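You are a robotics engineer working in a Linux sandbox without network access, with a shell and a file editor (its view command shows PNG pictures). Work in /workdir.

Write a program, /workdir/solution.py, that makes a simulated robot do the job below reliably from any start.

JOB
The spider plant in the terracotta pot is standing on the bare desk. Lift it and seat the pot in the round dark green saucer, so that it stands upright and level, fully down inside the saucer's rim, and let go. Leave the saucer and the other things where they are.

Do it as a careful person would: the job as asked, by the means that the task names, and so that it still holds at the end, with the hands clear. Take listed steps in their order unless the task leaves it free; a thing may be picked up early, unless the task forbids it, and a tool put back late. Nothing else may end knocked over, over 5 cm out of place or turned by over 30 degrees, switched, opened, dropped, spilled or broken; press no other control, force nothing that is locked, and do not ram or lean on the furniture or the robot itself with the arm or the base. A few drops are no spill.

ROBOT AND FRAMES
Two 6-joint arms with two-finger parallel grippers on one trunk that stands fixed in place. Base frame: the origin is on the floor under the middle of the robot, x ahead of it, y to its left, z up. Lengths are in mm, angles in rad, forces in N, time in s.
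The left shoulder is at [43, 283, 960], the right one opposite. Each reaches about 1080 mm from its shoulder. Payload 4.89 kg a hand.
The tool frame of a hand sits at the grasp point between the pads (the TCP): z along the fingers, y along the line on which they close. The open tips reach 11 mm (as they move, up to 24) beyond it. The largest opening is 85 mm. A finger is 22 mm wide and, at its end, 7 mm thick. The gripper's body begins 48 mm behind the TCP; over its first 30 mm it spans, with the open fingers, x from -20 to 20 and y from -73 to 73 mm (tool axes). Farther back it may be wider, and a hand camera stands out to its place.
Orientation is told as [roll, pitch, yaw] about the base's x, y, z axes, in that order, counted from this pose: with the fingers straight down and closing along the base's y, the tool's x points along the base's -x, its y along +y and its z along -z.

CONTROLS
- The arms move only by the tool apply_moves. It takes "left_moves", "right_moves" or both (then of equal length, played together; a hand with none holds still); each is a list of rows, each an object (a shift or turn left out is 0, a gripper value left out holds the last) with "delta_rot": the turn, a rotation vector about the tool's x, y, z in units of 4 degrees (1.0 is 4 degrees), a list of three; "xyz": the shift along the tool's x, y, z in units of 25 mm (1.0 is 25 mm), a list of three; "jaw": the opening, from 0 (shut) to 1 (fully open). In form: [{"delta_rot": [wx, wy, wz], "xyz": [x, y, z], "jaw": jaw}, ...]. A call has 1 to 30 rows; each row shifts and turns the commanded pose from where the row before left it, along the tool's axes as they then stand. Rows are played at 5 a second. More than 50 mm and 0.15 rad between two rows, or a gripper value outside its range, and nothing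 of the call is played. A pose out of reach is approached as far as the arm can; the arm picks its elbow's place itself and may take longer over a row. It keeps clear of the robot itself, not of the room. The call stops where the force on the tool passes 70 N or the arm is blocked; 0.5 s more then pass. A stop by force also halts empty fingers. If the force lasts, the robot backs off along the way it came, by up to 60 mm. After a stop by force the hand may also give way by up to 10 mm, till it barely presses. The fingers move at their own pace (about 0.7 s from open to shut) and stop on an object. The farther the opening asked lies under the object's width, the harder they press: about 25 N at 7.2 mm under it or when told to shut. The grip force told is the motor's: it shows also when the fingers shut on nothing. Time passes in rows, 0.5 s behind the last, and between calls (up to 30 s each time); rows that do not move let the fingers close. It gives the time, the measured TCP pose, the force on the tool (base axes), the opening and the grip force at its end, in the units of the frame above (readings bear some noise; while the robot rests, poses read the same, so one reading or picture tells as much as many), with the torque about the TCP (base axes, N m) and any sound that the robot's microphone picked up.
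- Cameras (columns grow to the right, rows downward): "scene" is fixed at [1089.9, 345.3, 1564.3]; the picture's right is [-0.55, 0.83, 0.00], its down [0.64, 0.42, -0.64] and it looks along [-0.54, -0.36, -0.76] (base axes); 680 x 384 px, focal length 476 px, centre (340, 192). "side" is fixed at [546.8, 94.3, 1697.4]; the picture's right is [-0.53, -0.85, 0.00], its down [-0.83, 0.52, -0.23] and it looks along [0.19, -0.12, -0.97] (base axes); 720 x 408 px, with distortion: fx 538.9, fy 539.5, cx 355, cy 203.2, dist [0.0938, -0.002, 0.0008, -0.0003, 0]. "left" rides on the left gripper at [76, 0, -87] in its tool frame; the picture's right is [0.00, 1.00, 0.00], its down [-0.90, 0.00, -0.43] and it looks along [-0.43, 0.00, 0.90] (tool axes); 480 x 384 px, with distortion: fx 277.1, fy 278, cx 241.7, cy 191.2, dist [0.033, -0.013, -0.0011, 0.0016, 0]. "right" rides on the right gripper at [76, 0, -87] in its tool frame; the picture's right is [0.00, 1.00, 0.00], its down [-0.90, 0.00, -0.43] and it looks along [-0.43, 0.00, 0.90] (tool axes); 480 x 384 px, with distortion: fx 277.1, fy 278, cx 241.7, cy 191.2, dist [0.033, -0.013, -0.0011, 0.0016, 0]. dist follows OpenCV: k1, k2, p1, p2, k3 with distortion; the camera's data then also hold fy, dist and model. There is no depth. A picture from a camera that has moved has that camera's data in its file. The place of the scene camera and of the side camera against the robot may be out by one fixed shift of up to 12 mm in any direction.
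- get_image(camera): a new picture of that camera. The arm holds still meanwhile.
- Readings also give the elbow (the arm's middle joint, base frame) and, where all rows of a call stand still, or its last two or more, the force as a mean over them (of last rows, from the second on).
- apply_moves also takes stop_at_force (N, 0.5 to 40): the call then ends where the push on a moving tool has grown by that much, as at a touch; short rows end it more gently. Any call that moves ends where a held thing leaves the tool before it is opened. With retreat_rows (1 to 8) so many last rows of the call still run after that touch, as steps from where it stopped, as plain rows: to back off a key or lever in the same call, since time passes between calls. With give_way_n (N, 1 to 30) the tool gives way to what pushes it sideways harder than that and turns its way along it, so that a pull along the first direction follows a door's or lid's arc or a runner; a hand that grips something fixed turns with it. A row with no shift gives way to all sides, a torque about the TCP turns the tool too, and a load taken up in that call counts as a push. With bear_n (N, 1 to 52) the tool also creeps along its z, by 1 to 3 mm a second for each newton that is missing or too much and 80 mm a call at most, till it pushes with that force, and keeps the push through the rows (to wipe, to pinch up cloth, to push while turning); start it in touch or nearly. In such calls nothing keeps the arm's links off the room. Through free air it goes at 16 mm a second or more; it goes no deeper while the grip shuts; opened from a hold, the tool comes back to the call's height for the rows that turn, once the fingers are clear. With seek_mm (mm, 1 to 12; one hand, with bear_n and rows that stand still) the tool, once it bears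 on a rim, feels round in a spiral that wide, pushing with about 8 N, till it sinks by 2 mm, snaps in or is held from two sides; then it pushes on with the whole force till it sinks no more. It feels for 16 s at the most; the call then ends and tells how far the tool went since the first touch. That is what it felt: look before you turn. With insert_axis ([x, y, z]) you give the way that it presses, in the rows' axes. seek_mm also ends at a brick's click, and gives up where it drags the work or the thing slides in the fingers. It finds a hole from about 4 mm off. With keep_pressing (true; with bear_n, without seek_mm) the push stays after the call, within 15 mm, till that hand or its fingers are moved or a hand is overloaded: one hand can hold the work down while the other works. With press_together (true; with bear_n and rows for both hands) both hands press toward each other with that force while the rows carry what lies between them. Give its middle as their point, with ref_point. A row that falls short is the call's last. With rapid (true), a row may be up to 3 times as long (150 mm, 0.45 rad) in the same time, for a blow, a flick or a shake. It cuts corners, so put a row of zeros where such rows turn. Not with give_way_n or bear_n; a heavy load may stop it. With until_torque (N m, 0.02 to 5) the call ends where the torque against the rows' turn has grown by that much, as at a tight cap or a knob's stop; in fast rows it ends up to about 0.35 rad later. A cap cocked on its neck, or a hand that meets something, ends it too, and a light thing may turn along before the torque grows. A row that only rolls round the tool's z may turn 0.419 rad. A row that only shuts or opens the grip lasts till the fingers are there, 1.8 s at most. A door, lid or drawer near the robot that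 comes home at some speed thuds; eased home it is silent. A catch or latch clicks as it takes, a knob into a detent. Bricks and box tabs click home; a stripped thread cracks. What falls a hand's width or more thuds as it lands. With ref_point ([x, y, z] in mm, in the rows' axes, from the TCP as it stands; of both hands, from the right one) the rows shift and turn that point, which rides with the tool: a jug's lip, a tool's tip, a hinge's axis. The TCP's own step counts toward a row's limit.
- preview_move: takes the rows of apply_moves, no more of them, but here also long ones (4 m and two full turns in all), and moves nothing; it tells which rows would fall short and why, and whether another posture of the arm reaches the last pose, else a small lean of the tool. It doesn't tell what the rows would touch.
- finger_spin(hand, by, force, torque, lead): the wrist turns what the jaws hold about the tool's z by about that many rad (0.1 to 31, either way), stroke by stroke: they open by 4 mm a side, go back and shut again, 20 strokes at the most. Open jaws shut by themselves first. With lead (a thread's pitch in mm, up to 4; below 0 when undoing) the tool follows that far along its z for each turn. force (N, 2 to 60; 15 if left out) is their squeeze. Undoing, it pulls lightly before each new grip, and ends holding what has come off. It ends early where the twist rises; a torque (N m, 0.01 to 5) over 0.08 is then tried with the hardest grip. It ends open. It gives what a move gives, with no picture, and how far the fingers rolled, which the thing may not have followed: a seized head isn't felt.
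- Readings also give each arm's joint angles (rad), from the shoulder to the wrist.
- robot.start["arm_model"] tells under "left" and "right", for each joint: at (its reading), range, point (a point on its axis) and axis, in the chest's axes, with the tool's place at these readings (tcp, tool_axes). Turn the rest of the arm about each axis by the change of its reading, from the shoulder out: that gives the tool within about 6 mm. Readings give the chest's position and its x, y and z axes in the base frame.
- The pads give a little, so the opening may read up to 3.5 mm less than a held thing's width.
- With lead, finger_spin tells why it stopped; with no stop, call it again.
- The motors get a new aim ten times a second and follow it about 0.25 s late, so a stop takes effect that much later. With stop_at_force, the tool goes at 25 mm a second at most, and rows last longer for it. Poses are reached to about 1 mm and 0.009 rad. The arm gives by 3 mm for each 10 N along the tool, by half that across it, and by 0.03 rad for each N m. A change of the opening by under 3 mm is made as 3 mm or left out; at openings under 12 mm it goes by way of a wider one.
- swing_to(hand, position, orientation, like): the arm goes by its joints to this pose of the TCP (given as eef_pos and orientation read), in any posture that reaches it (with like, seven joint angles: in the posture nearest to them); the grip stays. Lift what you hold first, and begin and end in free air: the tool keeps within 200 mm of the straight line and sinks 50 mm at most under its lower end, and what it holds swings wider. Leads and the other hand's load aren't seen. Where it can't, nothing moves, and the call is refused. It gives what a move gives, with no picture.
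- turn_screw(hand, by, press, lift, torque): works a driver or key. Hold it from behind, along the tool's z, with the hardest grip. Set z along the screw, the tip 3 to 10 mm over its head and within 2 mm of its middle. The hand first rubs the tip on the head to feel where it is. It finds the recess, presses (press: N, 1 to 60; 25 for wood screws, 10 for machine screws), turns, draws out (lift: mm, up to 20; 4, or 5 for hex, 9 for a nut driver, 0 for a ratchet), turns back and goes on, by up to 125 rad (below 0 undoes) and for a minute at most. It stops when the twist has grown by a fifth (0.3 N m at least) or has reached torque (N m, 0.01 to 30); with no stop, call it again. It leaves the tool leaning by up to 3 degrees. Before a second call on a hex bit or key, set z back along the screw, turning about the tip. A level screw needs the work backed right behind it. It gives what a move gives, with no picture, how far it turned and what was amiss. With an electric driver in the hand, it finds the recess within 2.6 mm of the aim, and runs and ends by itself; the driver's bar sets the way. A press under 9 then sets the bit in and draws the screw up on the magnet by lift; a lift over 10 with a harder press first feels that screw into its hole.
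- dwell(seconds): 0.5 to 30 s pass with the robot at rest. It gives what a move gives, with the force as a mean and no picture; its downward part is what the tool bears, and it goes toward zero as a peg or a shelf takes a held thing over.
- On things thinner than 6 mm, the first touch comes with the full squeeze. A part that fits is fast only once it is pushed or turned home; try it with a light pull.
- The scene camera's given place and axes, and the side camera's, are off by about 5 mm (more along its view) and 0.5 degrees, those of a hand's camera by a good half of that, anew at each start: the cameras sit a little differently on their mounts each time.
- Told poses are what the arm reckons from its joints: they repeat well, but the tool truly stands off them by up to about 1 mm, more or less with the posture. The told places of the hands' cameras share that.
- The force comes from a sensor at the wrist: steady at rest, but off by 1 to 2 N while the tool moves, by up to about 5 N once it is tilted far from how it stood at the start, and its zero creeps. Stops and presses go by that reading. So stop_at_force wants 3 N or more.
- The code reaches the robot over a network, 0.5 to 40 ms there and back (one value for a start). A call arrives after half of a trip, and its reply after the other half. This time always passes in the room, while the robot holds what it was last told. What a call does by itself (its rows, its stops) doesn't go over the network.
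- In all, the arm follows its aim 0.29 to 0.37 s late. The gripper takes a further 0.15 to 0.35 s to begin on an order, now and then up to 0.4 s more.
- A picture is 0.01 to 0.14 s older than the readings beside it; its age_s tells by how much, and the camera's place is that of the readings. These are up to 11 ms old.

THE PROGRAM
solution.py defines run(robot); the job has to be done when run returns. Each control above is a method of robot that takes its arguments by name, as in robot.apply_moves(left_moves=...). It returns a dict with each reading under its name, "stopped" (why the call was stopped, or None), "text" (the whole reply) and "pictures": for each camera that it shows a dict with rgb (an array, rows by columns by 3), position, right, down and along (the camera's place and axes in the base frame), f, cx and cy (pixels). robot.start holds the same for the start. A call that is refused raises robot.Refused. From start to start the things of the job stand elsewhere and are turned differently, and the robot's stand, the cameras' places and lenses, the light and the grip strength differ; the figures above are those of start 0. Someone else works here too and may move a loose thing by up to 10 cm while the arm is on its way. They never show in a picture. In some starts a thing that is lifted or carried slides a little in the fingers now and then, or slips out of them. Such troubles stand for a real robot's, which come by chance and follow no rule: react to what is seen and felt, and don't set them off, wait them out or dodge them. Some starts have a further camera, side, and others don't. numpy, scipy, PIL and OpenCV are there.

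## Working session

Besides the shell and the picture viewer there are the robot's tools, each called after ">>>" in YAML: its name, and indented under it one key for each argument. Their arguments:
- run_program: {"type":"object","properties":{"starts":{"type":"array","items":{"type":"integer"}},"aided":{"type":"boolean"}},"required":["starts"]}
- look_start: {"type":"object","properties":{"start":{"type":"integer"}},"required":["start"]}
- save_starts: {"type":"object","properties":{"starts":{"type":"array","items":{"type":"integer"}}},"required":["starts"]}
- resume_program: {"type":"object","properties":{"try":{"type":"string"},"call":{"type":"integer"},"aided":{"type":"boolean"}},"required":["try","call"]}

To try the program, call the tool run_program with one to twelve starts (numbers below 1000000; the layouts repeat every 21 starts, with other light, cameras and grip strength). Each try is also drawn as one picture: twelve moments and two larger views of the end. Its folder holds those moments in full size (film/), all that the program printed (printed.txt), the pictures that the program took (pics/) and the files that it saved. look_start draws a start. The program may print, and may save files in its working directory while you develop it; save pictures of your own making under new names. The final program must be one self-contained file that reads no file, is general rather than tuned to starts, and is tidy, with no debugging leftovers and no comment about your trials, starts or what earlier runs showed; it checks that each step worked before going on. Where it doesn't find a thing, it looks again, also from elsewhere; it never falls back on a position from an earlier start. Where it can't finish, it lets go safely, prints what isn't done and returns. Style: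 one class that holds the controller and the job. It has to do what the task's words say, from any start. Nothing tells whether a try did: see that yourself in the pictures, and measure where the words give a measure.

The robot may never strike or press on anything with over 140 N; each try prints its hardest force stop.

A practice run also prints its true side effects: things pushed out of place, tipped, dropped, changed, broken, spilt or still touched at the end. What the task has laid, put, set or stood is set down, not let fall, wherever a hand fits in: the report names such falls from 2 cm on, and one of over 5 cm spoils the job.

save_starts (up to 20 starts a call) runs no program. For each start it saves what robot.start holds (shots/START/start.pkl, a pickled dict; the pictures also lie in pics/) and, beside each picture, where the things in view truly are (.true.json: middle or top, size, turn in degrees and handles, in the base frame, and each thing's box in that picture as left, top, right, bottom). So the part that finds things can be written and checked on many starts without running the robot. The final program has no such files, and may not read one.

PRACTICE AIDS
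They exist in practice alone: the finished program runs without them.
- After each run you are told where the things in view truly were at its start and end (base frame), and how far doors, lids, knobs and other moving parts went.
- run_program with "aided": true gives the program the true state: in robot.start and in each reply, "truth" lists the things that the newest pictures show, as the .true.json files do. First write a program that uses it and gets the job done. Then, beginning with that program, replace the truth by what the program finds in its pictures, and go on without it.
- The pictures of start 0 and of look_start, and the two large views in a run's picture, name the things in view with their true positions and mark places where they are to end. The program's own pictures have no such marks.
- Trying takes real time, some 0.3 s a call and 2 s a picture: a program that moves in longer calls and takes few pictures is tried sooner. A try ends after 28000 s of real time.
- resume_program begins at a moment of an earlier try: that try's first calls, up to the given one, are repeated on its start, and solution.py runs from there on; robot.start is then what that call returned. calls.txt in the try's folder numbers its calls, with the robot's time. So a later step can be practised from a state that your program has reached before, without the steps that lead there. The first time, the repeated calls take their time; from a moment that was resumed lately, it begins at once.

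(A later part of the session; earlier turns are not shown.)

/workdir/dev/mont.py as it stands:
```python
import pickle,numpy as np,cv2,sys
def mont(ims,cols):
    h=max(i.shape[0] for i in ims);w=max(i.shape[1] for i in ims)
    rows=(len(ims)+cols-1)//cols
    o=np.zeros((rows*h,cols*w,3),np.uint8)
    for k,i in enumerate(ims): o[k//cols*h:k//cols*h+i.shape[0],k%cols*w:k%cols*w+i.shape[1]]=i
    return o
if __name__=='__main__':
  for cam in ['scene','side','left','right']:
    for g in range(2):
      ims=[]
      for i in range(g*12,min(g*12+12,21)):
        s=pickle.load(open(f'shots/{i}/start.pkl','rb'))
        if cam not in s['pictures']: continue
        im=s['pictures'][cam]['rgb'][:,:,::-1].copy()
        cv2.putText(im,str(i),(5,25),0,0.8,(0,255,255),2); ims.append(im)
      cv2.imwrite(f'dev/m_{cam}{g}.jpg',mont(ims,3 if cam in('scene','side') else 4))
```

View /workdir/dev/m_scene0.jpg

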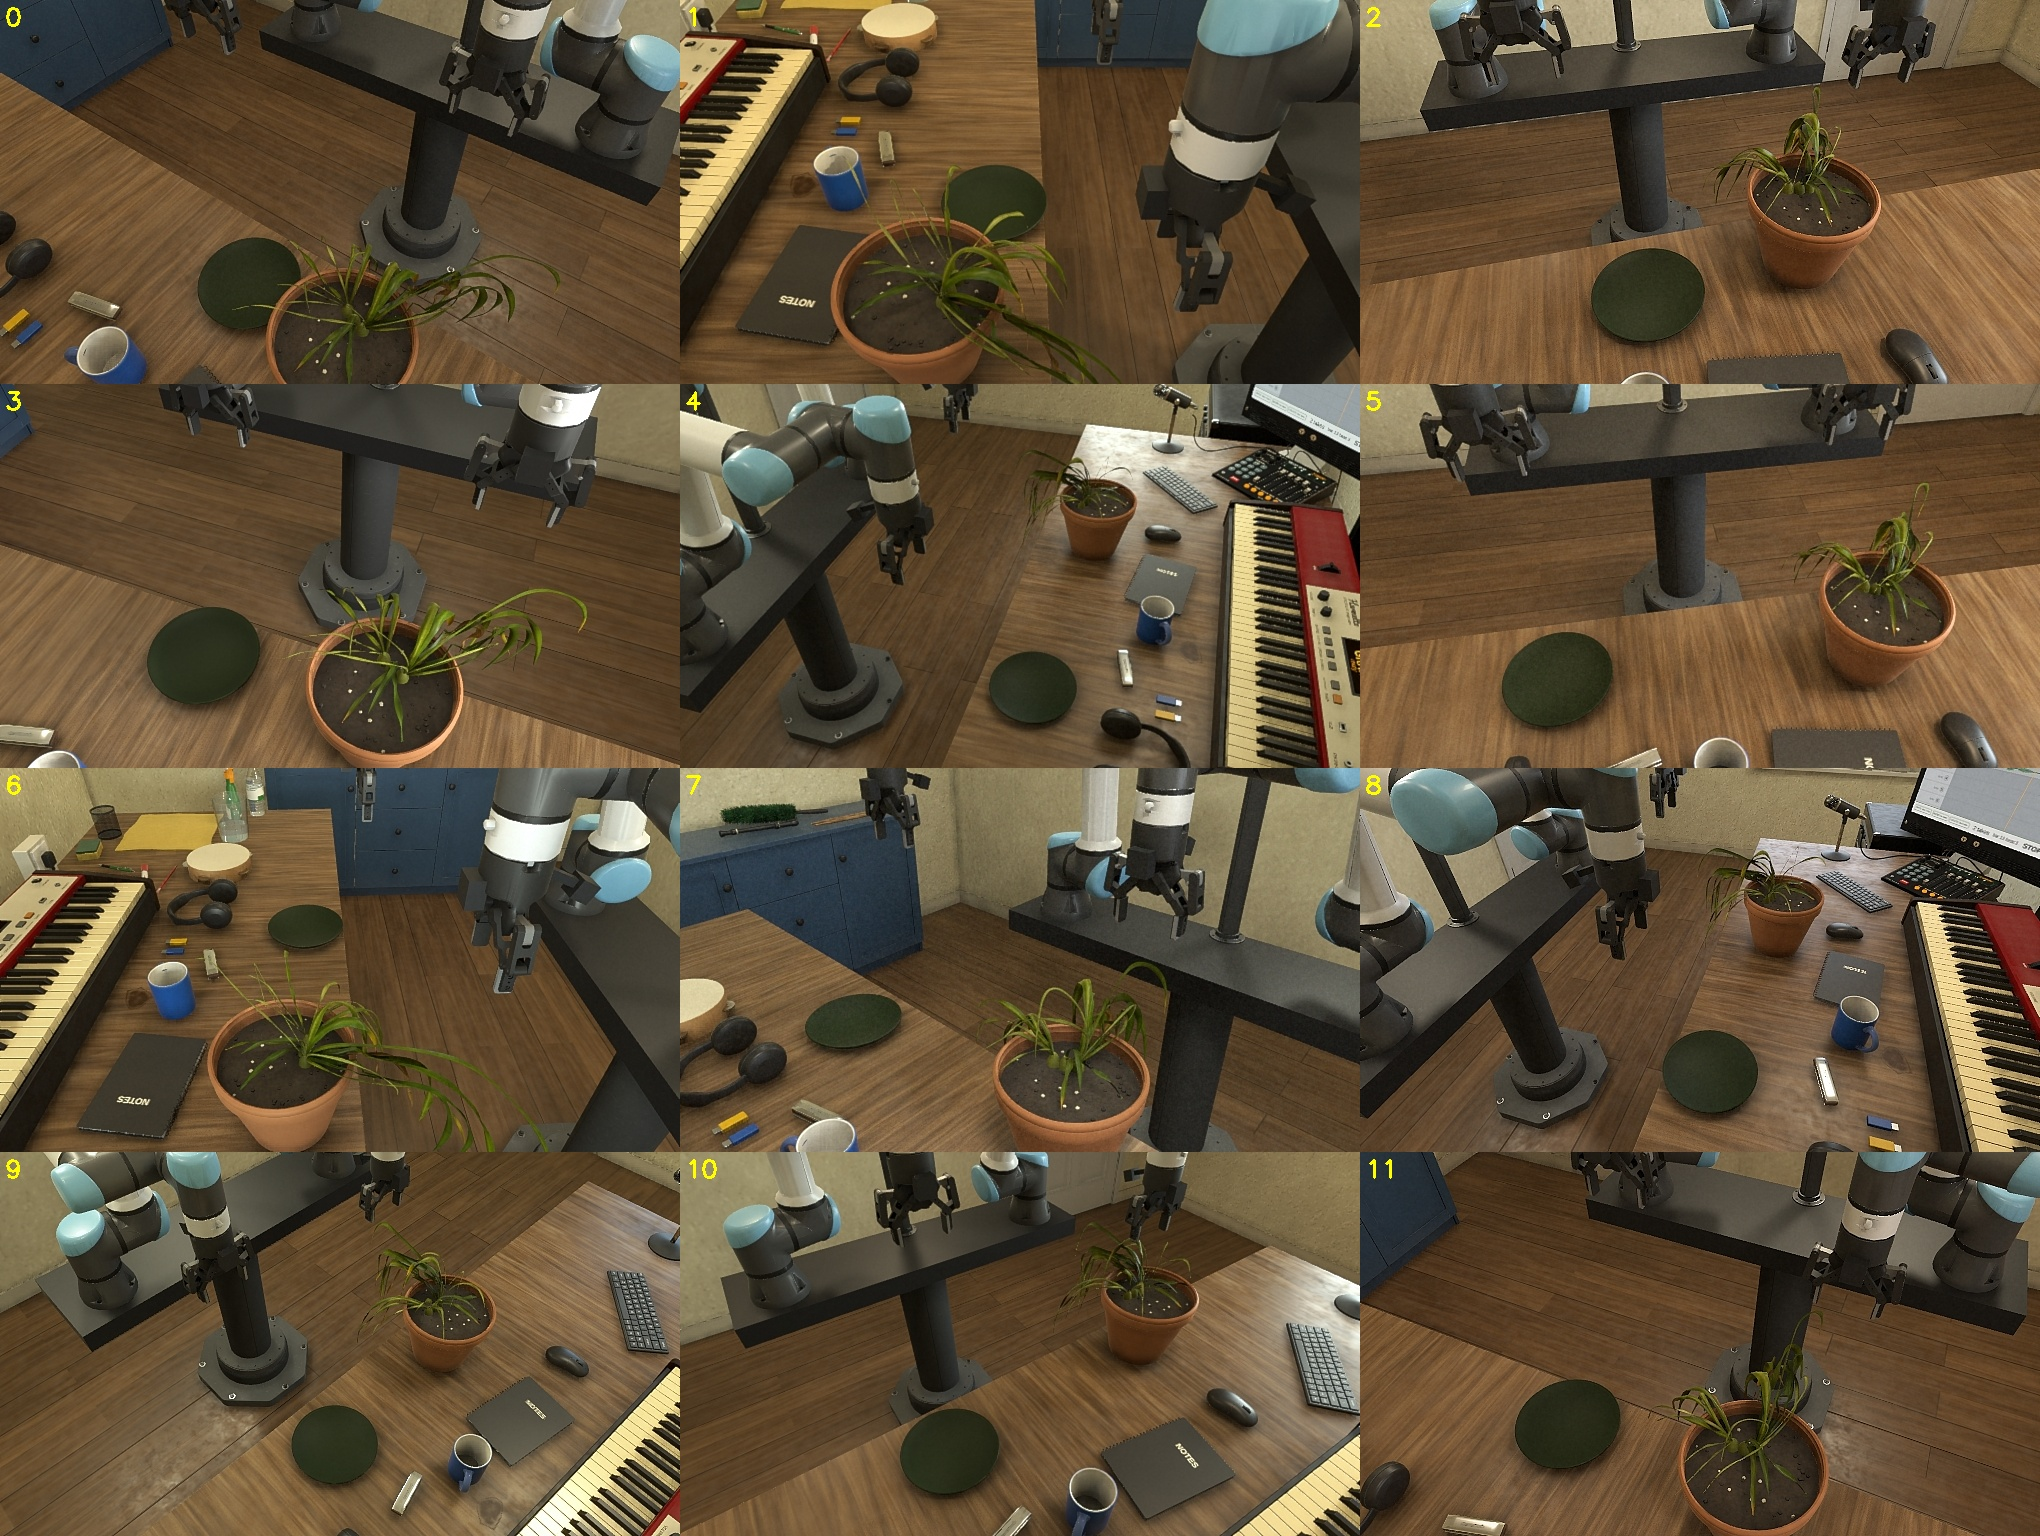

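View /workdir/dev/m_side0.jpg

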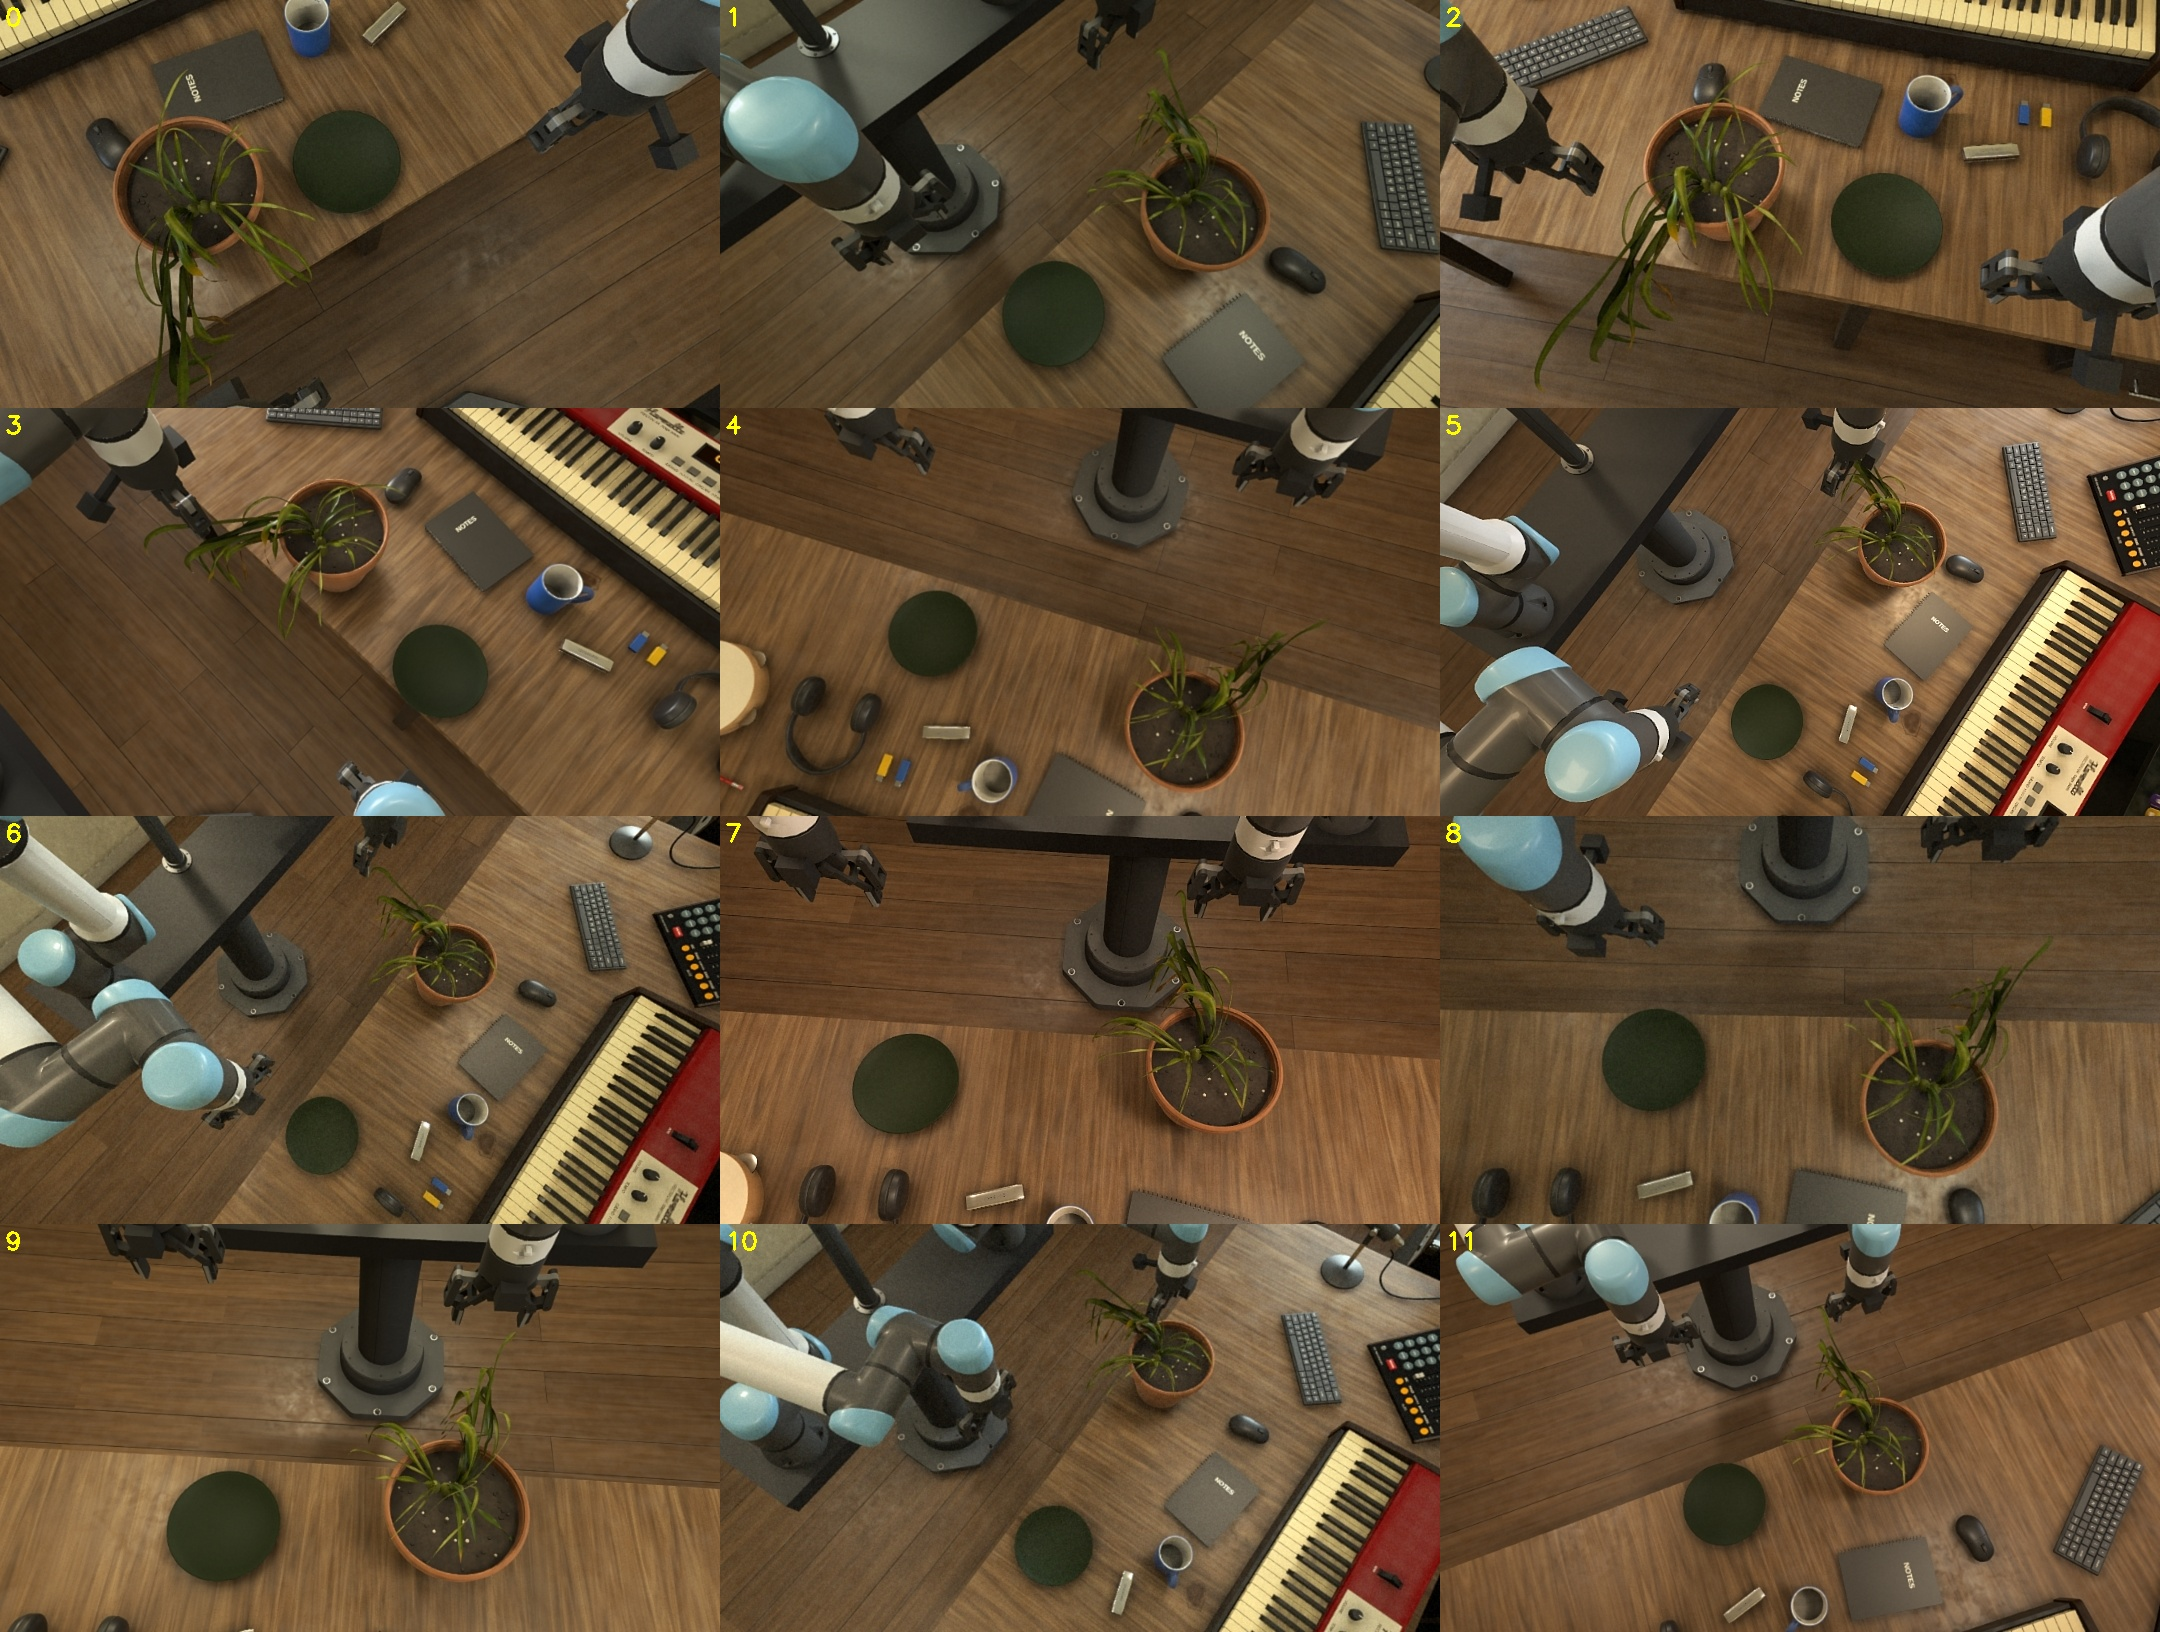

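```bash
cd /workdir; grep -o '{"name": "plant saucer"[^}]*}' shots/*/pics/*.true.json; python3 - <<'E'
import cv2,numpy as np,sys
sys.path.insert(0,'dev')
from mont import mont
ims=[]
for i,c,b in [(2,'scene',(200,70,560,350)),(6,'scene',(180,130,540,384)),(7,'scene',(110,170,500,384)),(2,'side',(140,50,520,330))]:
    im=cv2.imread(f'shots/{i}/pics/000_{c}.png')[b[1]:b[3],b[0]:b[2]]
    ims.append(cv2.resize(im,None,fx=2.6,fy=2.6,interpolation=cv2.INTER_CUBIC))
cv2.imwrite('dev/z.jpg',mont(ims,2))
E
```

```text
shots/15/pics/000_left.true.json:{"name": "plant saucer", "centre": [848.0, -444.0, 760.0], "size": [196.0, 191.0, 19.0], "yaw": -95.0, "tilt": 0, "foot_top_z": [750.0, 769.0]}
shots/15/pics/000_right.true.json:{"name": "plant saucer", "centre": [848.0, -444.0, 760.0], "size": [196.0, 191.0, 19.0], "yaw": -95.0, "tilt": 0, "foot_top_z": [750.0, 769.0], "box": [173, 191, 292, 290]}
shots/15/pics/000_scene.true.json:{"name": "plant saucer", "centre": [848.0, -444.0, 760.0], "size": [196.0, 191.0, 19.0], "yaw": -95.0, "tilt": 0, "foot_top_z": [750.0, 769.0], "box": [338, 290, 404, 359]}
shots/15/pics/000_side.true.json:{"name": "plant saucer", "centre": [848.0, -444.0, 760.0], "size": [196.0, 191.0, 19.0], "yaw": -95.0, "tilt": 0, "foot_top_z": [750.0, 769.0], "box": [176, 255, 239, 318]}
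shots/29/pics/000_left.true.json:{"name": "plant saucer", "centre": [771.0, -286.0, 760.0], "size": [196.0, 191.0, 19.0], "yaw": -154.0, "tilt": 0, "foot_top_z": [750.0, 769.0]}
shots/29/pics/000_right.true.json:{"name": "plant saucer", "centre": [771.0, -286.0, 760.0], "size": [196.0, 191.0, 19.0], "yaw": -154.0, "tilt": 0, "foot_top_z": [750.0, 769.0], "box": [176, 125, 294, 234]}
shots/29/pics/000_scene.true.json:{"name": "plant saucer", "centre": [771.0, -286.0, 760.0], "size": [196.0, 191.0, 19.0], "yaw": -154.0, "tilt": 0, "foot_top_z": [750.0, 769.0], "box": [307, 261, 376, 312]}
shots/29/pics/000_side.true.json:{"name": "plant saucer", "centre": [771.0, -286.0, 760.0], "size": [196.0, 191.0, 19.0], "yaw": -154.0, "tilt": 0, "foot_top_z": [750.0, 769.0], "box": [242, 288, 310, 360]}
shots/31/pics/000_left.true.json:{"name": "plant saucer", "centre": [749.0, -255.0, 760.0], "size": [196.0, 191.0, 19.0], "yaw": -87.0, "tilt": 0, "foot_top_z": [750.0, 769.0]}
shots/31/pics/000_right.true.json:{"name": "plant saucer", "centre": [749.0, -255.0, 760.0], "size": [196.0, 191.0, 19.0], "yaw": -87.0, "tilt": 0, "foot_top_z": [750.0, 769.0], "box": [156, 201, 270, 294]}
shots/31/pics/000_scene.true.json:{"name": "plant saucer", "centre": [749.0, -255.0, 760.0], "size": [196.0, 191.0, 19.0], "yaw": -87.0, "tilt": 0, "foot_top_z": [750.0, 769.0], "box": [247, 266, 336, 348]}
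shots/31/pics/000_side.true.json:{"name": "plant saucer", "centre": [749.0, -255.0, 760.0], "size": [196.0, 191.0, 19.0], "yaw": -87.0, "tilt": 0, "foot_top_z": [750.0, 769.0], "box": [180, 288, 264, 375]}
```

View /workdir/dev/z.jpg

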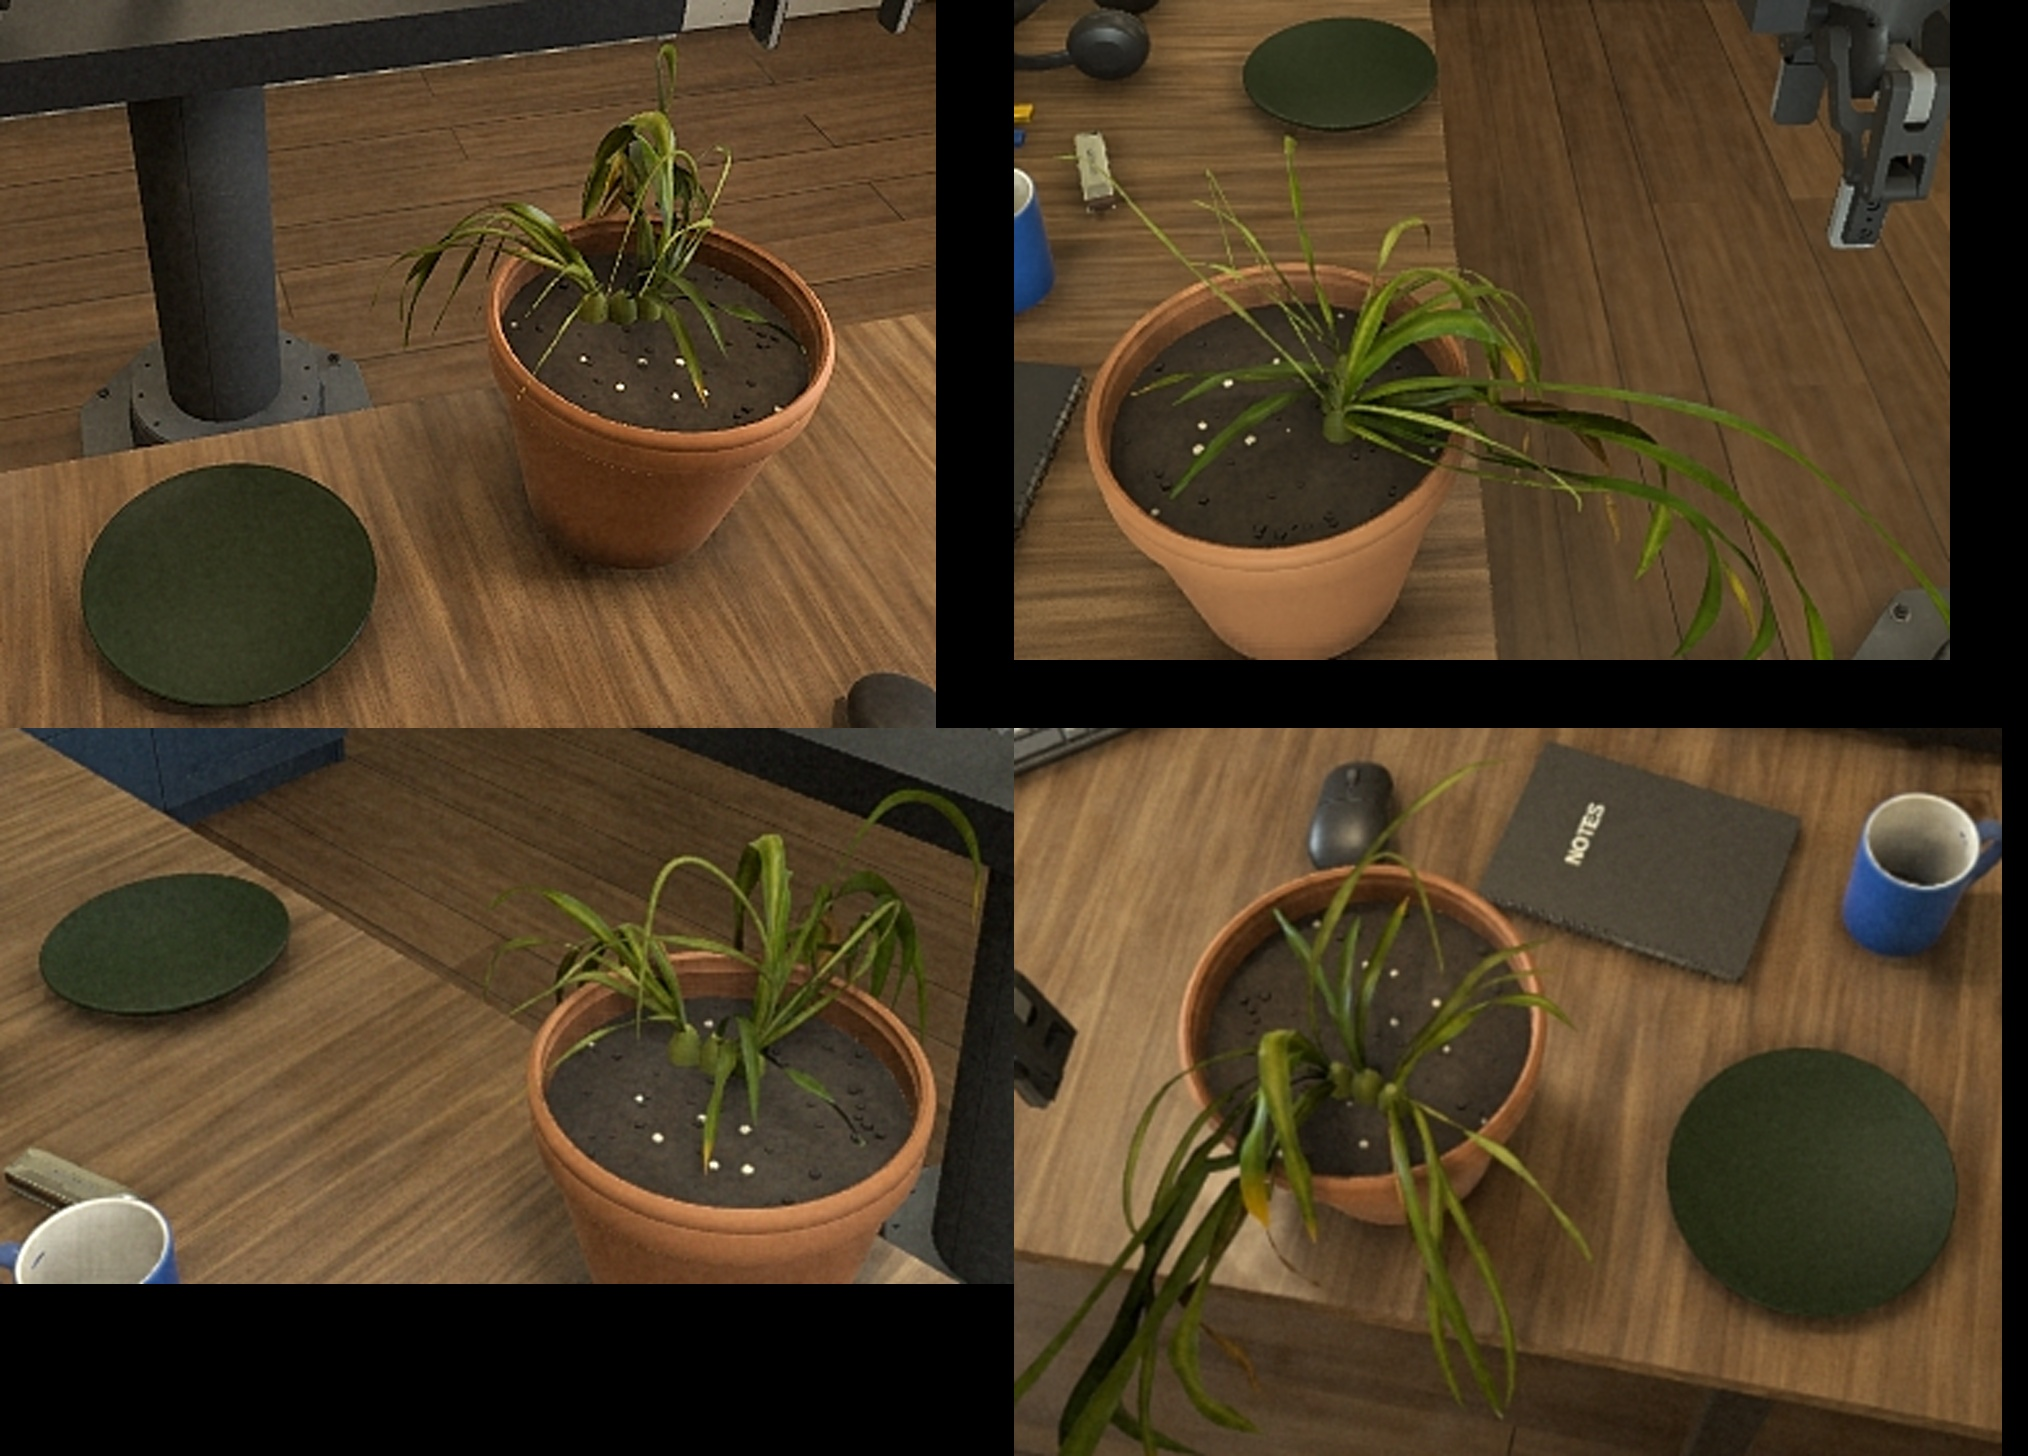

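```bash
cd /workdir; cat > dev/lib.py <<'E'
import numpy as np, cv2, pickle
from scipy.spatial.transform import Rotation as Rot
R0=np.diag([-1.,1.,-1.])
def rpy2R(o): return Rot.from_euler('xyz',o).as_matrix()@R0
def R2rpy(R): return Rot.from_matrix(R@R0.T).as_euler('xyz')
class B:
    def __init__(s,robot):
        s.r=robot; s.st=robot.start; s.truth={}; s.upd(robot.start)
    def upd(s,o):
        if 'left_eef_pos' in o: s.st=o
        t=o.get('truth')
        if t:
            if isinstance(t,dict): t=t.get('things',t)
            for x in t: s.truth[x['name']]=x
        return o
    def pose(s,h): return np.array(s.st[h+'_eef_pos'],float),rpy2R(s.st[h+'_orientation'])
    def rows(s,h,p,R,n,jaw=None):
        p0,Ra=s.pose(h); rv=Rot.from_matrix(Ra.T@R).as_rotvec()/n
        out=[];Rc=Ra
        for i in range(n):
            r={'xyz':(Rc.T@(np.array(p)-p0)/n/25).tolist(),'delta_rot':(np.degrees(rv)/4).tolist()}
            if jaw is not None: r['jaw']=jaw
            out.append(r); Rc=Rc@Rot.from_rotvec(rv).as_matrix()
        return out
    def go(s,T,step=40,astep=.12,jaw=None,show=True,**kw):
        n=1
        for h,(p,R) in T.items():
            p0,Ra=s.pose(h)
            n=max(n,int(np.ceil(np.linalg.norm(np.array(p)-p0)/step)),int(np.ceil(Rot.from_matrix(Ra.T@R).magnitude()/astep)))
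        rows={h+'_moves':s.rows(h,p,R,n,jaw) for h,(p,R) in T.items()}
        for i in range(0,n,30):
            o=s.upd(s.r.apply_moves(**{k:v[i:i+30] for k,v in rows.items()},**kw))
            if o['stopped']: break
        if show:
            for h in T: s.show(h,T[h][0])
        return o
    def shift(s,hs,d,**kw):
        return s.go({h:(s.pose(h)[0]+d,s.pose(h)[1]) for h in hs},**kw)
    def jaw(s,hs,j,n=5):
        o=s.upd(s.r.apply_moves(**{h+'_moves':[{'jaw':j}]*n for h in hs}))
        for h in hs: s.show(h)
        return o
    def show(s,h,t=None):
        o=s.st
        print('%.1f'%o['clock'],h,'' if t is None else np.round(t,1),o[h+'_eef_pos'],o[h+'_orientation'],'F',o[h+'_ft_force'],'T',o[h+'_ft_torque'],'w',o[h+'_width'],'g',o[h+'_gripper_force'],o['stopped'] or '')
    def pic(s,c):
        o=s.upd(s.r.get_image(camera=c)); return o['pictures'][c]
    def pot(s):
        t=s.truth['spider plant']; print('   pot',t['centre'],t['tilt'],t['yaw'],t['foot_top_z']); return np.array(t['centre'])
E
cat > dev/e1.py <<'E'
def run(robot):
    b=B(robot)
    print(type(robot.start['truth']))
    c=b.pot()
    h='left'
    o=b.go({h:([512,228,1180],R0)}); print(o['text'], list(o['pictures']), list(o))
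    b.go({h:([c[0]-80,c[1],1180],R0)}); b.pic(h)
    b.go({h:([c[0],c[1]+100,1050],R0)},jaw=0); b.pic(h)
    b.go({h:([c[0],c[1]+100,985],R0)},jaw=0)
    b.go({h:([c[0],c[1]+100,930],R0)},stop_at_force=4,step=4)
    b.go({h:([c[0],c[1]+100,985],R0)})
    b.go({h:([c[0],c[1]+70,985],R0)})
    b.go({h:([c[0],c[1]+70,900],R0)},stop_at_force=4,step=4)
    b.go({h:([c[0],c[1]+100,985],R0)})
    b.jaw([h],0.45); b.pic(h)
    b.go({h:([c[0],c[1]+99,900],R0)},stop_at_force=4,step=4)
    b.shift([h],[0,0,4]); b.pic(h)
    b.jaw([h],0,8); b.pic(h);b.pot()
    for i in range(8):
        b.shift([h],[0,0,5],step=3); b.pic('scene'); b.pot()
    b.pic(h)
    for i in range(4):
        b.shift([h],[0,0,-10],step=3); b.pic('scene'); b.pot()
    b.jaw([h],0.45)
    b.shift([h],[0,0,100])
E
cat dev/lib.py dev/e1.py > solution.py
```

```text
(no output)
```

>>> run_program:
  starts: [0]
  aided: true

```text
start 0: the program ran to its end; ended at 46 s after 45 calls; force stops 0; side effects: none; picture: runs/003_start0/film.png
truly, at the start (base frame, mm): spider plant middle [851.0, 199.0, 846.0], turned -90.0 degrees; saucer top [803.0, -44.0, 754.0], turned -21.0 degrees; spider plant leaf one middle [646.0, 344.0, 942.0], turned to 0.1 degrees (shut -50.0, open 12.0); spider plant leaf two middle [653.0, 322.0, 883.0], turned to 0.3 degrees (shut -50.0, open 12.0); spider plant leaf three middle [685.0, 276.0, 887.0], turned to 0.3 degrees (shut -50.0, open 12.0); spider plant leaf nine middle [770.0, 225.0, 985.0], turned to 0.2 degrees (shut -50.0, open 12.0); spider plant leaf eight middle [766.0, 237.0, 971.0], turned to 0.4 degrees (shut -50.0, open 12.0); long dead leaf middle [736.0, 260.0, 853.0], turned -90.0 degrees; spider plant leaf six middle [688.0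, 309.0, 881.0], turned to 0.2 degrees (shut -50.0, open 12.0); spider plant leaf five middle [676.0, 327.0, 878.0], turned to 0.2 degrees (shut -50.0, open 12.0); spider plant leaf four middle [684.0, 316.0, 876.0], turned to 0.3 degrees (shut -50.0, open 12.0); spider plant leaf seventeen middle [694.0, 146.0, 881.0], turned to 0.3 degrees (shut -50.0, open 12.0); spider plant leaf sixteen middle [708.0, 154.0, 886.0], turned to 0.3 degrees (shut -50.0, open 12.0); thin dead leaf middle [746.0, 170.0, 871.0], turned -90.0 degrees; spider plant leaf eighteen middle [708.0, 129.0, 891.0], turned to 0.3 degrees (shut -50.0, open 12.0); spider plant leaf seven middle [773.0, 292.0, 958.0], turned to 0.3 degrees (shut -50.0, open 12.0)
truly, at the end (base frame, mm): spider plant middle [851.0, 204.0, 846.0], turned -91.0 degrees; saucer top [803.0, -44.0, 754.0], turned -21.0 degrees; spider plant leaf seven middle [774.0, 297.0, 958.0], turned to 0.0 degrees (shut -50.0, open 12.0); spider plant leaf ten middle [856.0, 190.0, 1021.0], turned to -0.0 degrees (shut -50.0, open 12.0); spider plant leaf twenty-one middle [878.0, 233.0, 938.0], turned to -0.1 degrees (shut -50.0, open 12.0); spider plant leaf nine middle [770.0, 230.0, 985.0], turned to 0.0 degrees (shut -50.0, open 12.0); spider plant leaf eight middle [767.0, 243.0, 971.0], turned to 0.2 degrees (shut -50.0, open 12.0); spider plant leaf eleven middle [883.0, 190.0, 1017.0], turned to -0.1 degrees (shut -50.0, open 12.0); spider plant leaf nineteen middle [861.0, 210.0, 950.0], turned to -0.0 degrees (shut -50.0, open 12.0); spider plant leaf twenty middle [877.0, 195.0, 938.0], turned to -0.0 degrees (shut -50.0, open 12.0); spider plant leaf thirteen middle [840.0, 142.0, 969.0], turned to -0.1 degrees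 (shut -50.0, open 12.0); spider plant leaf twelve middle [815.0, 136.0, 987.0], turned to -0.1 degrees (shut -50.0, open 12.0); spider plant leaf fourteen middle [851.0, 137.0, 947.0], turned to -0.0 degrees (shut -50.0, open 12.0); long dead leaf middle [737.0, 267.0, 853.0], turned -91.0 degrees; thin dead leaf middle [745.0, 176.0, 871.0], turned -91.0 degrees; withered leaf end middle [716.0, 246.0, 868.0], turned to 0.0 degrees (shut -60.0, open 60.0)
truly, parts that move: spider plant leaf one turns from -50 (shut) to 12 (open) degrees: 0.1 at the start, 0.1 to 0.1 on the way, 0.1 at the end; spider plant leaf two turns from -50 (shut) to 12 (open) degrees: 0.3 at the start, 0.3 to 0.3 on the way, 0.3 at the end; spider plant leaf three turns from -50 (shut) to 12 (open) degrees: 0.3 at the start, 0 to 0.3 on the way, 0.1 at the end; spider plant leaf nine turns from -50 (shut) to 12 (open) degrees: 0.2 at the start, 0 to 0.2 on the way, 0 at the end; spider plant leaf eight turns from -50 (shut) to 12 (open) degrees: 0.4 at the start, 0.1 to 0.4 on the way, 0.2 at the end; spider plant leaf six turns from -50 (shut) to 12 (open) degrees: 0.2 at the start, 0 to 0.2 on the way, -0 at the end; spider plant leaf five turns from -50 (shut) to 12 (open) degrees: 0.2 at the start, 0.2 to 0.2 on the way, 0.2 at the end; spider plant leaf four turns from -50 (shut) to 12 (open) degrees: 0.3 at the start, 0.3 to 0.3 on the way, 0.3 at the end
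 pot [851.0, 199.0, 846.0] 0 -90.0 [750.0, 941.0]
27.7 left [850.6 300.9 927.3] [850.9, 300.0, 923.2] [0.005, -0.005, 0.001] F [1.2, 2.9, -7.4] T [0.07, -0.16, 0.12] w 9.5 g 24.1 
   pot [851.0, 199.0, 846.0] 0 -90.0 [750.0, 942.0]
28.9 left [850.9 300.  928.2] [850.6, 297.5, 926.1] [0.002, -0.005, 0.002] F [0.8, -3.9, -14.9] T [0.13, -0.16, 0.16] w 9.5 g 25.2 
   pot [851.0, 197.0, 847.0] 1 -90.0 [749.0, 945.0]
30.0 left [850.6 297.5 931.1] [850.5, 297.6, 929.8] [0.018, 0.0, 0.0] F [0.4, -3.6, -17.2] T [0.6, -0.19, 0.09] w 9.5 g 24.4 
   pot [851.0, 199.0, 848.0] 3 -90.0 [748.0, 949.0]
31.2 left [850.5 297.6 934.8] [850.5, 297.7, 934.2] [0.019, 0.002, 0.0] F [0.3, -3.2, -17.4] T [0.63, -0.09, 0.05] w 9.9 g 24.8 
   pot [850.0, 201.0, 850.0] 4 -90.0 [747.0, 953.0]
32.3 left [850.5 297.7 939.2] [850.5, 297.6, 939.3] [0.019, 0.005, -0.002] F [-0.5, -3.0, -18.3] T [0.56, -0.09, -0.01] w 10.6 g 24.3 
   pot [850.0, 204.0, 852.0] 6 -90.0 [746.0, 958.0]
33.5 left [850.5 297.6 944.3] [850.4, 297.2, 943.9] [0.019, 0.003, -0.002] F [-0.4, -3.3, -17.8] T [0.58, -0.08, -0.03] w 11.8 g 24.4 
   pot [850.0, 205.0, 854.0] 8 -90.0 [745.0, 963.0]
34.6 left [850.4 297.2 948.9] [850.4, 297.6, 948.9] [0.019, 0.005, -0.002] F [-0.3, -3.0, -18.6] T [0.54, -0.08, -0.02] w 12.5 g 24.9 
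   pot [850.0, 208.0, 855.0] 9 -90.0 [743.0, 967.0]
35.8 left [850.4 297.6 953.9] [850.8, 298.0, 954.1] [0.017, 0.005, -0.004] F [-0.4, -3.9, -18.4] T [0.63, -0.01, -0.04] w 13.3 g 24.7 
   pot [850.0, 212.0, 857.0] 12 -91.0 [742.0, 972.0]
37.4 left [850.8 298.  944.1] [851.2, 300.9, 952.1] [0.019, 0.0, -0.002] F [-1.2, 5.1, -5.0] T [0.59, 0.06, -0.09] w 12.9 g 24.4 
   pot [850.0, 214.0, 856.0] 11 -91.0 [742.0, 970.0]
39.0 left [851.2 300.9 942.1] [852.5, 304.6, 949.1] [0.026, -0.007, 0.0] F [-0.4, 13.6, 6.0] T [0.71, 0.03, -0.07] w 12.2 g 24.7 
   pot [851.0, 216.0, 855.0] 10 -91.0 [743.0, 968.0]
40.5 left [852.5 304.6 939.1] [852.4, 301.3, 933.0] [0.019, -0.005, 0.0] F [0.0, 6.5, -5.3] T [0.56, 0.01, -0.02] w 9.5 g 24.5 
   pot [851.0, 204.0, 849.0] 3 -91.0 [747.0, 951.0]
42.0 left [852.4 301.3 923. ] [851.6, 303.0, 926.1] [0.009, -0.009, -0.002] F [-0.8, 10.7, 0.7] T [0.17, -0.06, -0.1] w 9.5 g 24.7 
   pot [851.0, 202.0, 847.0] 1 -91.0 [749.0, 944.0]
44.7 left  [851.3, 302.6, 925.9] [0.008, -0.011, -0.005] F [0.0, -0.5, 0.0] T [0.06, 0.0, 0.01] w 38.4 g 0.0 
46.0 left [ 851.3  302.6 1025.9] [851.2, 299.1, 1022.1] [0.004, -0.004, -0.005] F [-0.2, 0.1, -0.6] T [-0.02, -0.03, 0.0] w 38.4 g 0.1
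```

```bash
cd /workdir; head -c 5000 runs/003_start0/printed.txt; ls runs/003_start0 runs/003_start0/pics | head -80
```

```text
<class 'list'>
   pot [851.0, 199.0, 846.0] 0 -90.0 [750.0, 941.0]
1.3 left [ 512  228 1180] [511.7, 227.9, 1180.1] [0.0, 0.0, 0.0] F [-0.5, -0.3, -0.3] T [0.05, -0.07, -0.02] w 85.1 g 0.0 
clock: 1.3
left_eef_pos: [511.7, 227.9, 1180.1]
left_orientation: [0.0, 0.0, 0.0]
left_ft_force: [-0.5, -0.3, -0.3]
left_ft_torque: [0.05, -0.07, -0.02]
left_width: 85.1
left_gripper_force: 0.0
left_joint angles: [0.126, -0.044, 0.0, 1.518, 1.477, 1.571, 0.124]
left_elbow: [41.1, 415.1, 1384.9]
right_eef_pos: [608.4, -233.7, 1117.4]
right_orientation: [0.0, 0.0, 0.002]
right_ft_force: [0.3, -0.1, 0.0]
right_ft_torque: [0.03, 0.04, -0.01]
right_width: 85.1
right_gripper_force: 0.0
right_joint angles: [0.094, 0.171, 0.0, 1.45, 1.62, 1.571, 0.093]
right_elbow: [130.8, -406.0, 1379.1]
left joints allow a turn about the tool's z of: [3.142, -2.793]
chest position: [0.1, -0.1, 959.9]
chest axes: [[1.0, 0.0, 0.0], [0.0, 1.0, 0.0], [0.0, 0.0, 1.0]] [] ['stopped', 'text', 'clock', 'left_eef_pos', 'left_orientation', 'left_ft_force', 'left_ft_torque', 'left_width', 'left_gripper_force', 'left_joint angles', 'left_elbow', 'right_eef_pos', 'right_orientation', 'right_ft_force', 'right_ft_torque', 'right_width', 'right_gripper_force', 'right_joint angles', 'right_elbow', "left joints allow a turn about the tool's z of", 'chest position', 'chest axes', 'truth', 'pictures']
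3.5 left [ 771.  199. 1180.] [770.6, 199.1, 1180.0] [0.0, 0.002, -0.002] F [-0.6, -0.6, 0.0] T [0.07, -0.08, 0.0] w 85.1 g 0.1 
5.2 left [ 851.  299. 1050.] [851.1, 299.0, 1050.2] [0.004, 0.0, -0.002] F [0.1, -0.8, 0.3] T [0.1, 0.01, 0.0] w 0.0 g 20.3 
6.3 left [851. 299. 985.] [851.2, 299.1, 984.8] [-0.003, -0.005, -0.002] F [-0.1, 0.0, -0.1] T [0.02, -0.01, 0.02] w 0.0 g 19.6 
9.3 left [851. 299. 930.] [851.6, 299.0, 947.7] [-0.005, 0.0, 0.005] F [-0.3, -0.5, 1.6] T [0.06, -0.05, -0.01] w 0.0 g 20.3 stopped in row 12 (left hand): the force on the tool changed by as much as was asked; the commanded pose now lies on the row's line, as far along as the tool got
10.2 left [851. 299. 985.] [850.8, 298.5, 984.4] [0.002, 0.005, 0.005] F [-0.4, -0.3, -0.6] T [0.03, -0.06, -0.02] w 0.0 g 20.1 
11.1 left [851. 269. 985.] [851.4, 269.1, 985.0] [0.005, -0.002, -0.004] F [-0.3, -0.1, -0.4] T [0.01, -0.06, -0.01] w 0.0 g 20.8 
14.8 left [851. 269. 900.] [851.2, 269.6, 933.0] [-0.001, -0.003, -0.004] F [-0.4, 0.1, 0.4] T [-0.02, -0.05, -0.01] w 0.0 g 19.9 stopped in row 16 (left hand): the force on the tool changed by as much as was asked; the commanded pose now lies on the row's line, as far along as the tool got
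15.9 left [851. 299. 985.] [850.5, 298.6, 984.3] [-0.005, 0.002, 0.005] F [-0.4, -0.5, -0.4] T [0.08, -0.05, -0.01] w 0.0 g 20.1 
18.2 left  [850.4, 298.7, 984.4] [-0.003, 0.002, 0.005] F [-0.2, -0.4, -0.4] T [0.06, -0.02, 0.0] w 38.0 g 0.0 
22.7 left [851. 298. 900.] [850.6, 298.5, 918.2] [0.0, -0.004, -0.003] F [-0.3, -0.1, 1.1] T [0.03, -0.04, -0.01] w 38.0 g 0.0 stopped in row 20 (left hand): the force on the tool changed by as much as was asked; the commanded pose now lies on the row's line, as far along as the tool got
23.6 left [850.6 298.5 922.2] [850.6, 298.4, 922.4] [0.0, -0.006, -0.003] F [-0.1, -0.1, 0.0] T [0.01, -0.01, -0.01] w 38.0 g 0.0 
26.6 left  [850.6, 300.9, 922.3] [0.002, -0.005, 0.003] F [0.3, 4.9, 0.0] T [-0.15, 0.02, 0.16] w 9.5 g 24.6 
   pot [851.0, 199.0, 846.0] 0 -90.0 [750.0, 941.0]
27.7 left [850.6 300.9 927.3] [850.9, 300.0, 923.2] [0.005, -0.005, 0.001] F [1.2, 2.9, -7.4] T [0.07, -0.16, 0.12] w 9.5 g 24.1 
   pot [851.0, 199.0, 846.0] 0 -90.0 [750.0, 942.0]
28.9 left [850.9 300.  928.2] [850.6, 297.5, 926.1] [0.002, -0.005, 0.002] F [0.8, -3.9, -14.9] T [0.13, -0.16, 0.16] w 9.5 g 25.2 
   pot [851.0, 197.0, 847.0] 1 -90.0 [749.0, 945.0]
30.0 left [850.6 297.5 931.1] [850.5, 297.6, 929.8] [0.018, 0.0, 0.0] F [0.4, -3.6, -17.2] T [0.6, -0.19, 0.09] w 9.5 g 24.4 
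   pot [851.0, 199.0, 848.0] 3 -90.0 [748.0, 949.0]
31.2 left [850.5 297.6 934.8] [850.5, 297.7, 934.2] [0.019, 0.002, 0.0] F [0.3, -3.2, -17.4] T [0.63, -0.09, 0.05] w 9.9 g 24.8 
   pot [850.0, 201.0, 850.0] 4 -90.0 [747.0, 953.0]
32.3 left [850.5 297.7 939.2] [850.5, 297.6, 939.3] [0.019, 0.005, -0.002] F [-0.5, -3.0, -18.3] T [0.56, -0.09, -0.01] w 10.6 g 24.3 
   pot [850.0, 204.0, 852.0] 6 -90.0 [746.0, 958.0]
33.5 left [850.5 297.6 944.3] [850.4, 297.2, 943.9] [0.019, 0.003, -0.002] F [-0.4, -3.3, -17.8] T [0.58, -0.08, -0.03] w 11.8 g 24.4 
   pot [850.0, 205.0, 854.0] 8 -90.0 [745.0, 963.0]
34.6 left [850.4 297.2 948.9] [850.4, 297.6, 948.9] [0.019, 0.005, -0.002] F [-0.3, -3.0, -18.6] T [0.54, -0.08, -0.02] w 12.5 g 24.9 
   pot [850.0, 208.0, 855.0] 9 -90.0 [743.0, 967.0]
35.8 left [850.4 297.6 953.9] [850.8, 298.0, 954.1] [0.017, 0.005, -0.004] F [-0.4, -3.9, -18.4] T [0.63, -0.01, -0.04] w 13.3 g 24.7 
   pot [850.0, 212.0, 857.0] 12 -91.0 [742.0, 972.0]
37.4 left [850.8 298.  944.1] [851.2, 300.9, 952.1] [0.019, 0.0, -0.002] F [-1.2, 5.1, -5.0] T [0.59, 0.06, -0.09runs/003_start0:
calls.txt
film
film.png
pics
printed.txt
solution.py

runs/003_start0/pics:
000_left.json
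000_left.png
000_right.json
000_right.png
000_scene.json
000_scene.png
000_side.json
000_side.png
003_left.json
003_left.png
006_left.json
006_left.png
016_left.json
016_left.png
020_left.json
020_left.png
022_left.json
022_left.png
024_scene.json
024_scene.png
026_scene.json
026_scene.png
028_scene.json
028_scene.png
030_scene.json
030_scene.png
032_scene.json
032_scene.png
034_scene.json
034_scene.png
036_scene.json
036_scene.png
038_scene.json
038_scene.png
039_left.json
039_left.png
041_scene.json
041_scene.png
043_scene.json
043_scene.png
045_scene.json
045_scene.png
047_scene.json
047_scene.png
```

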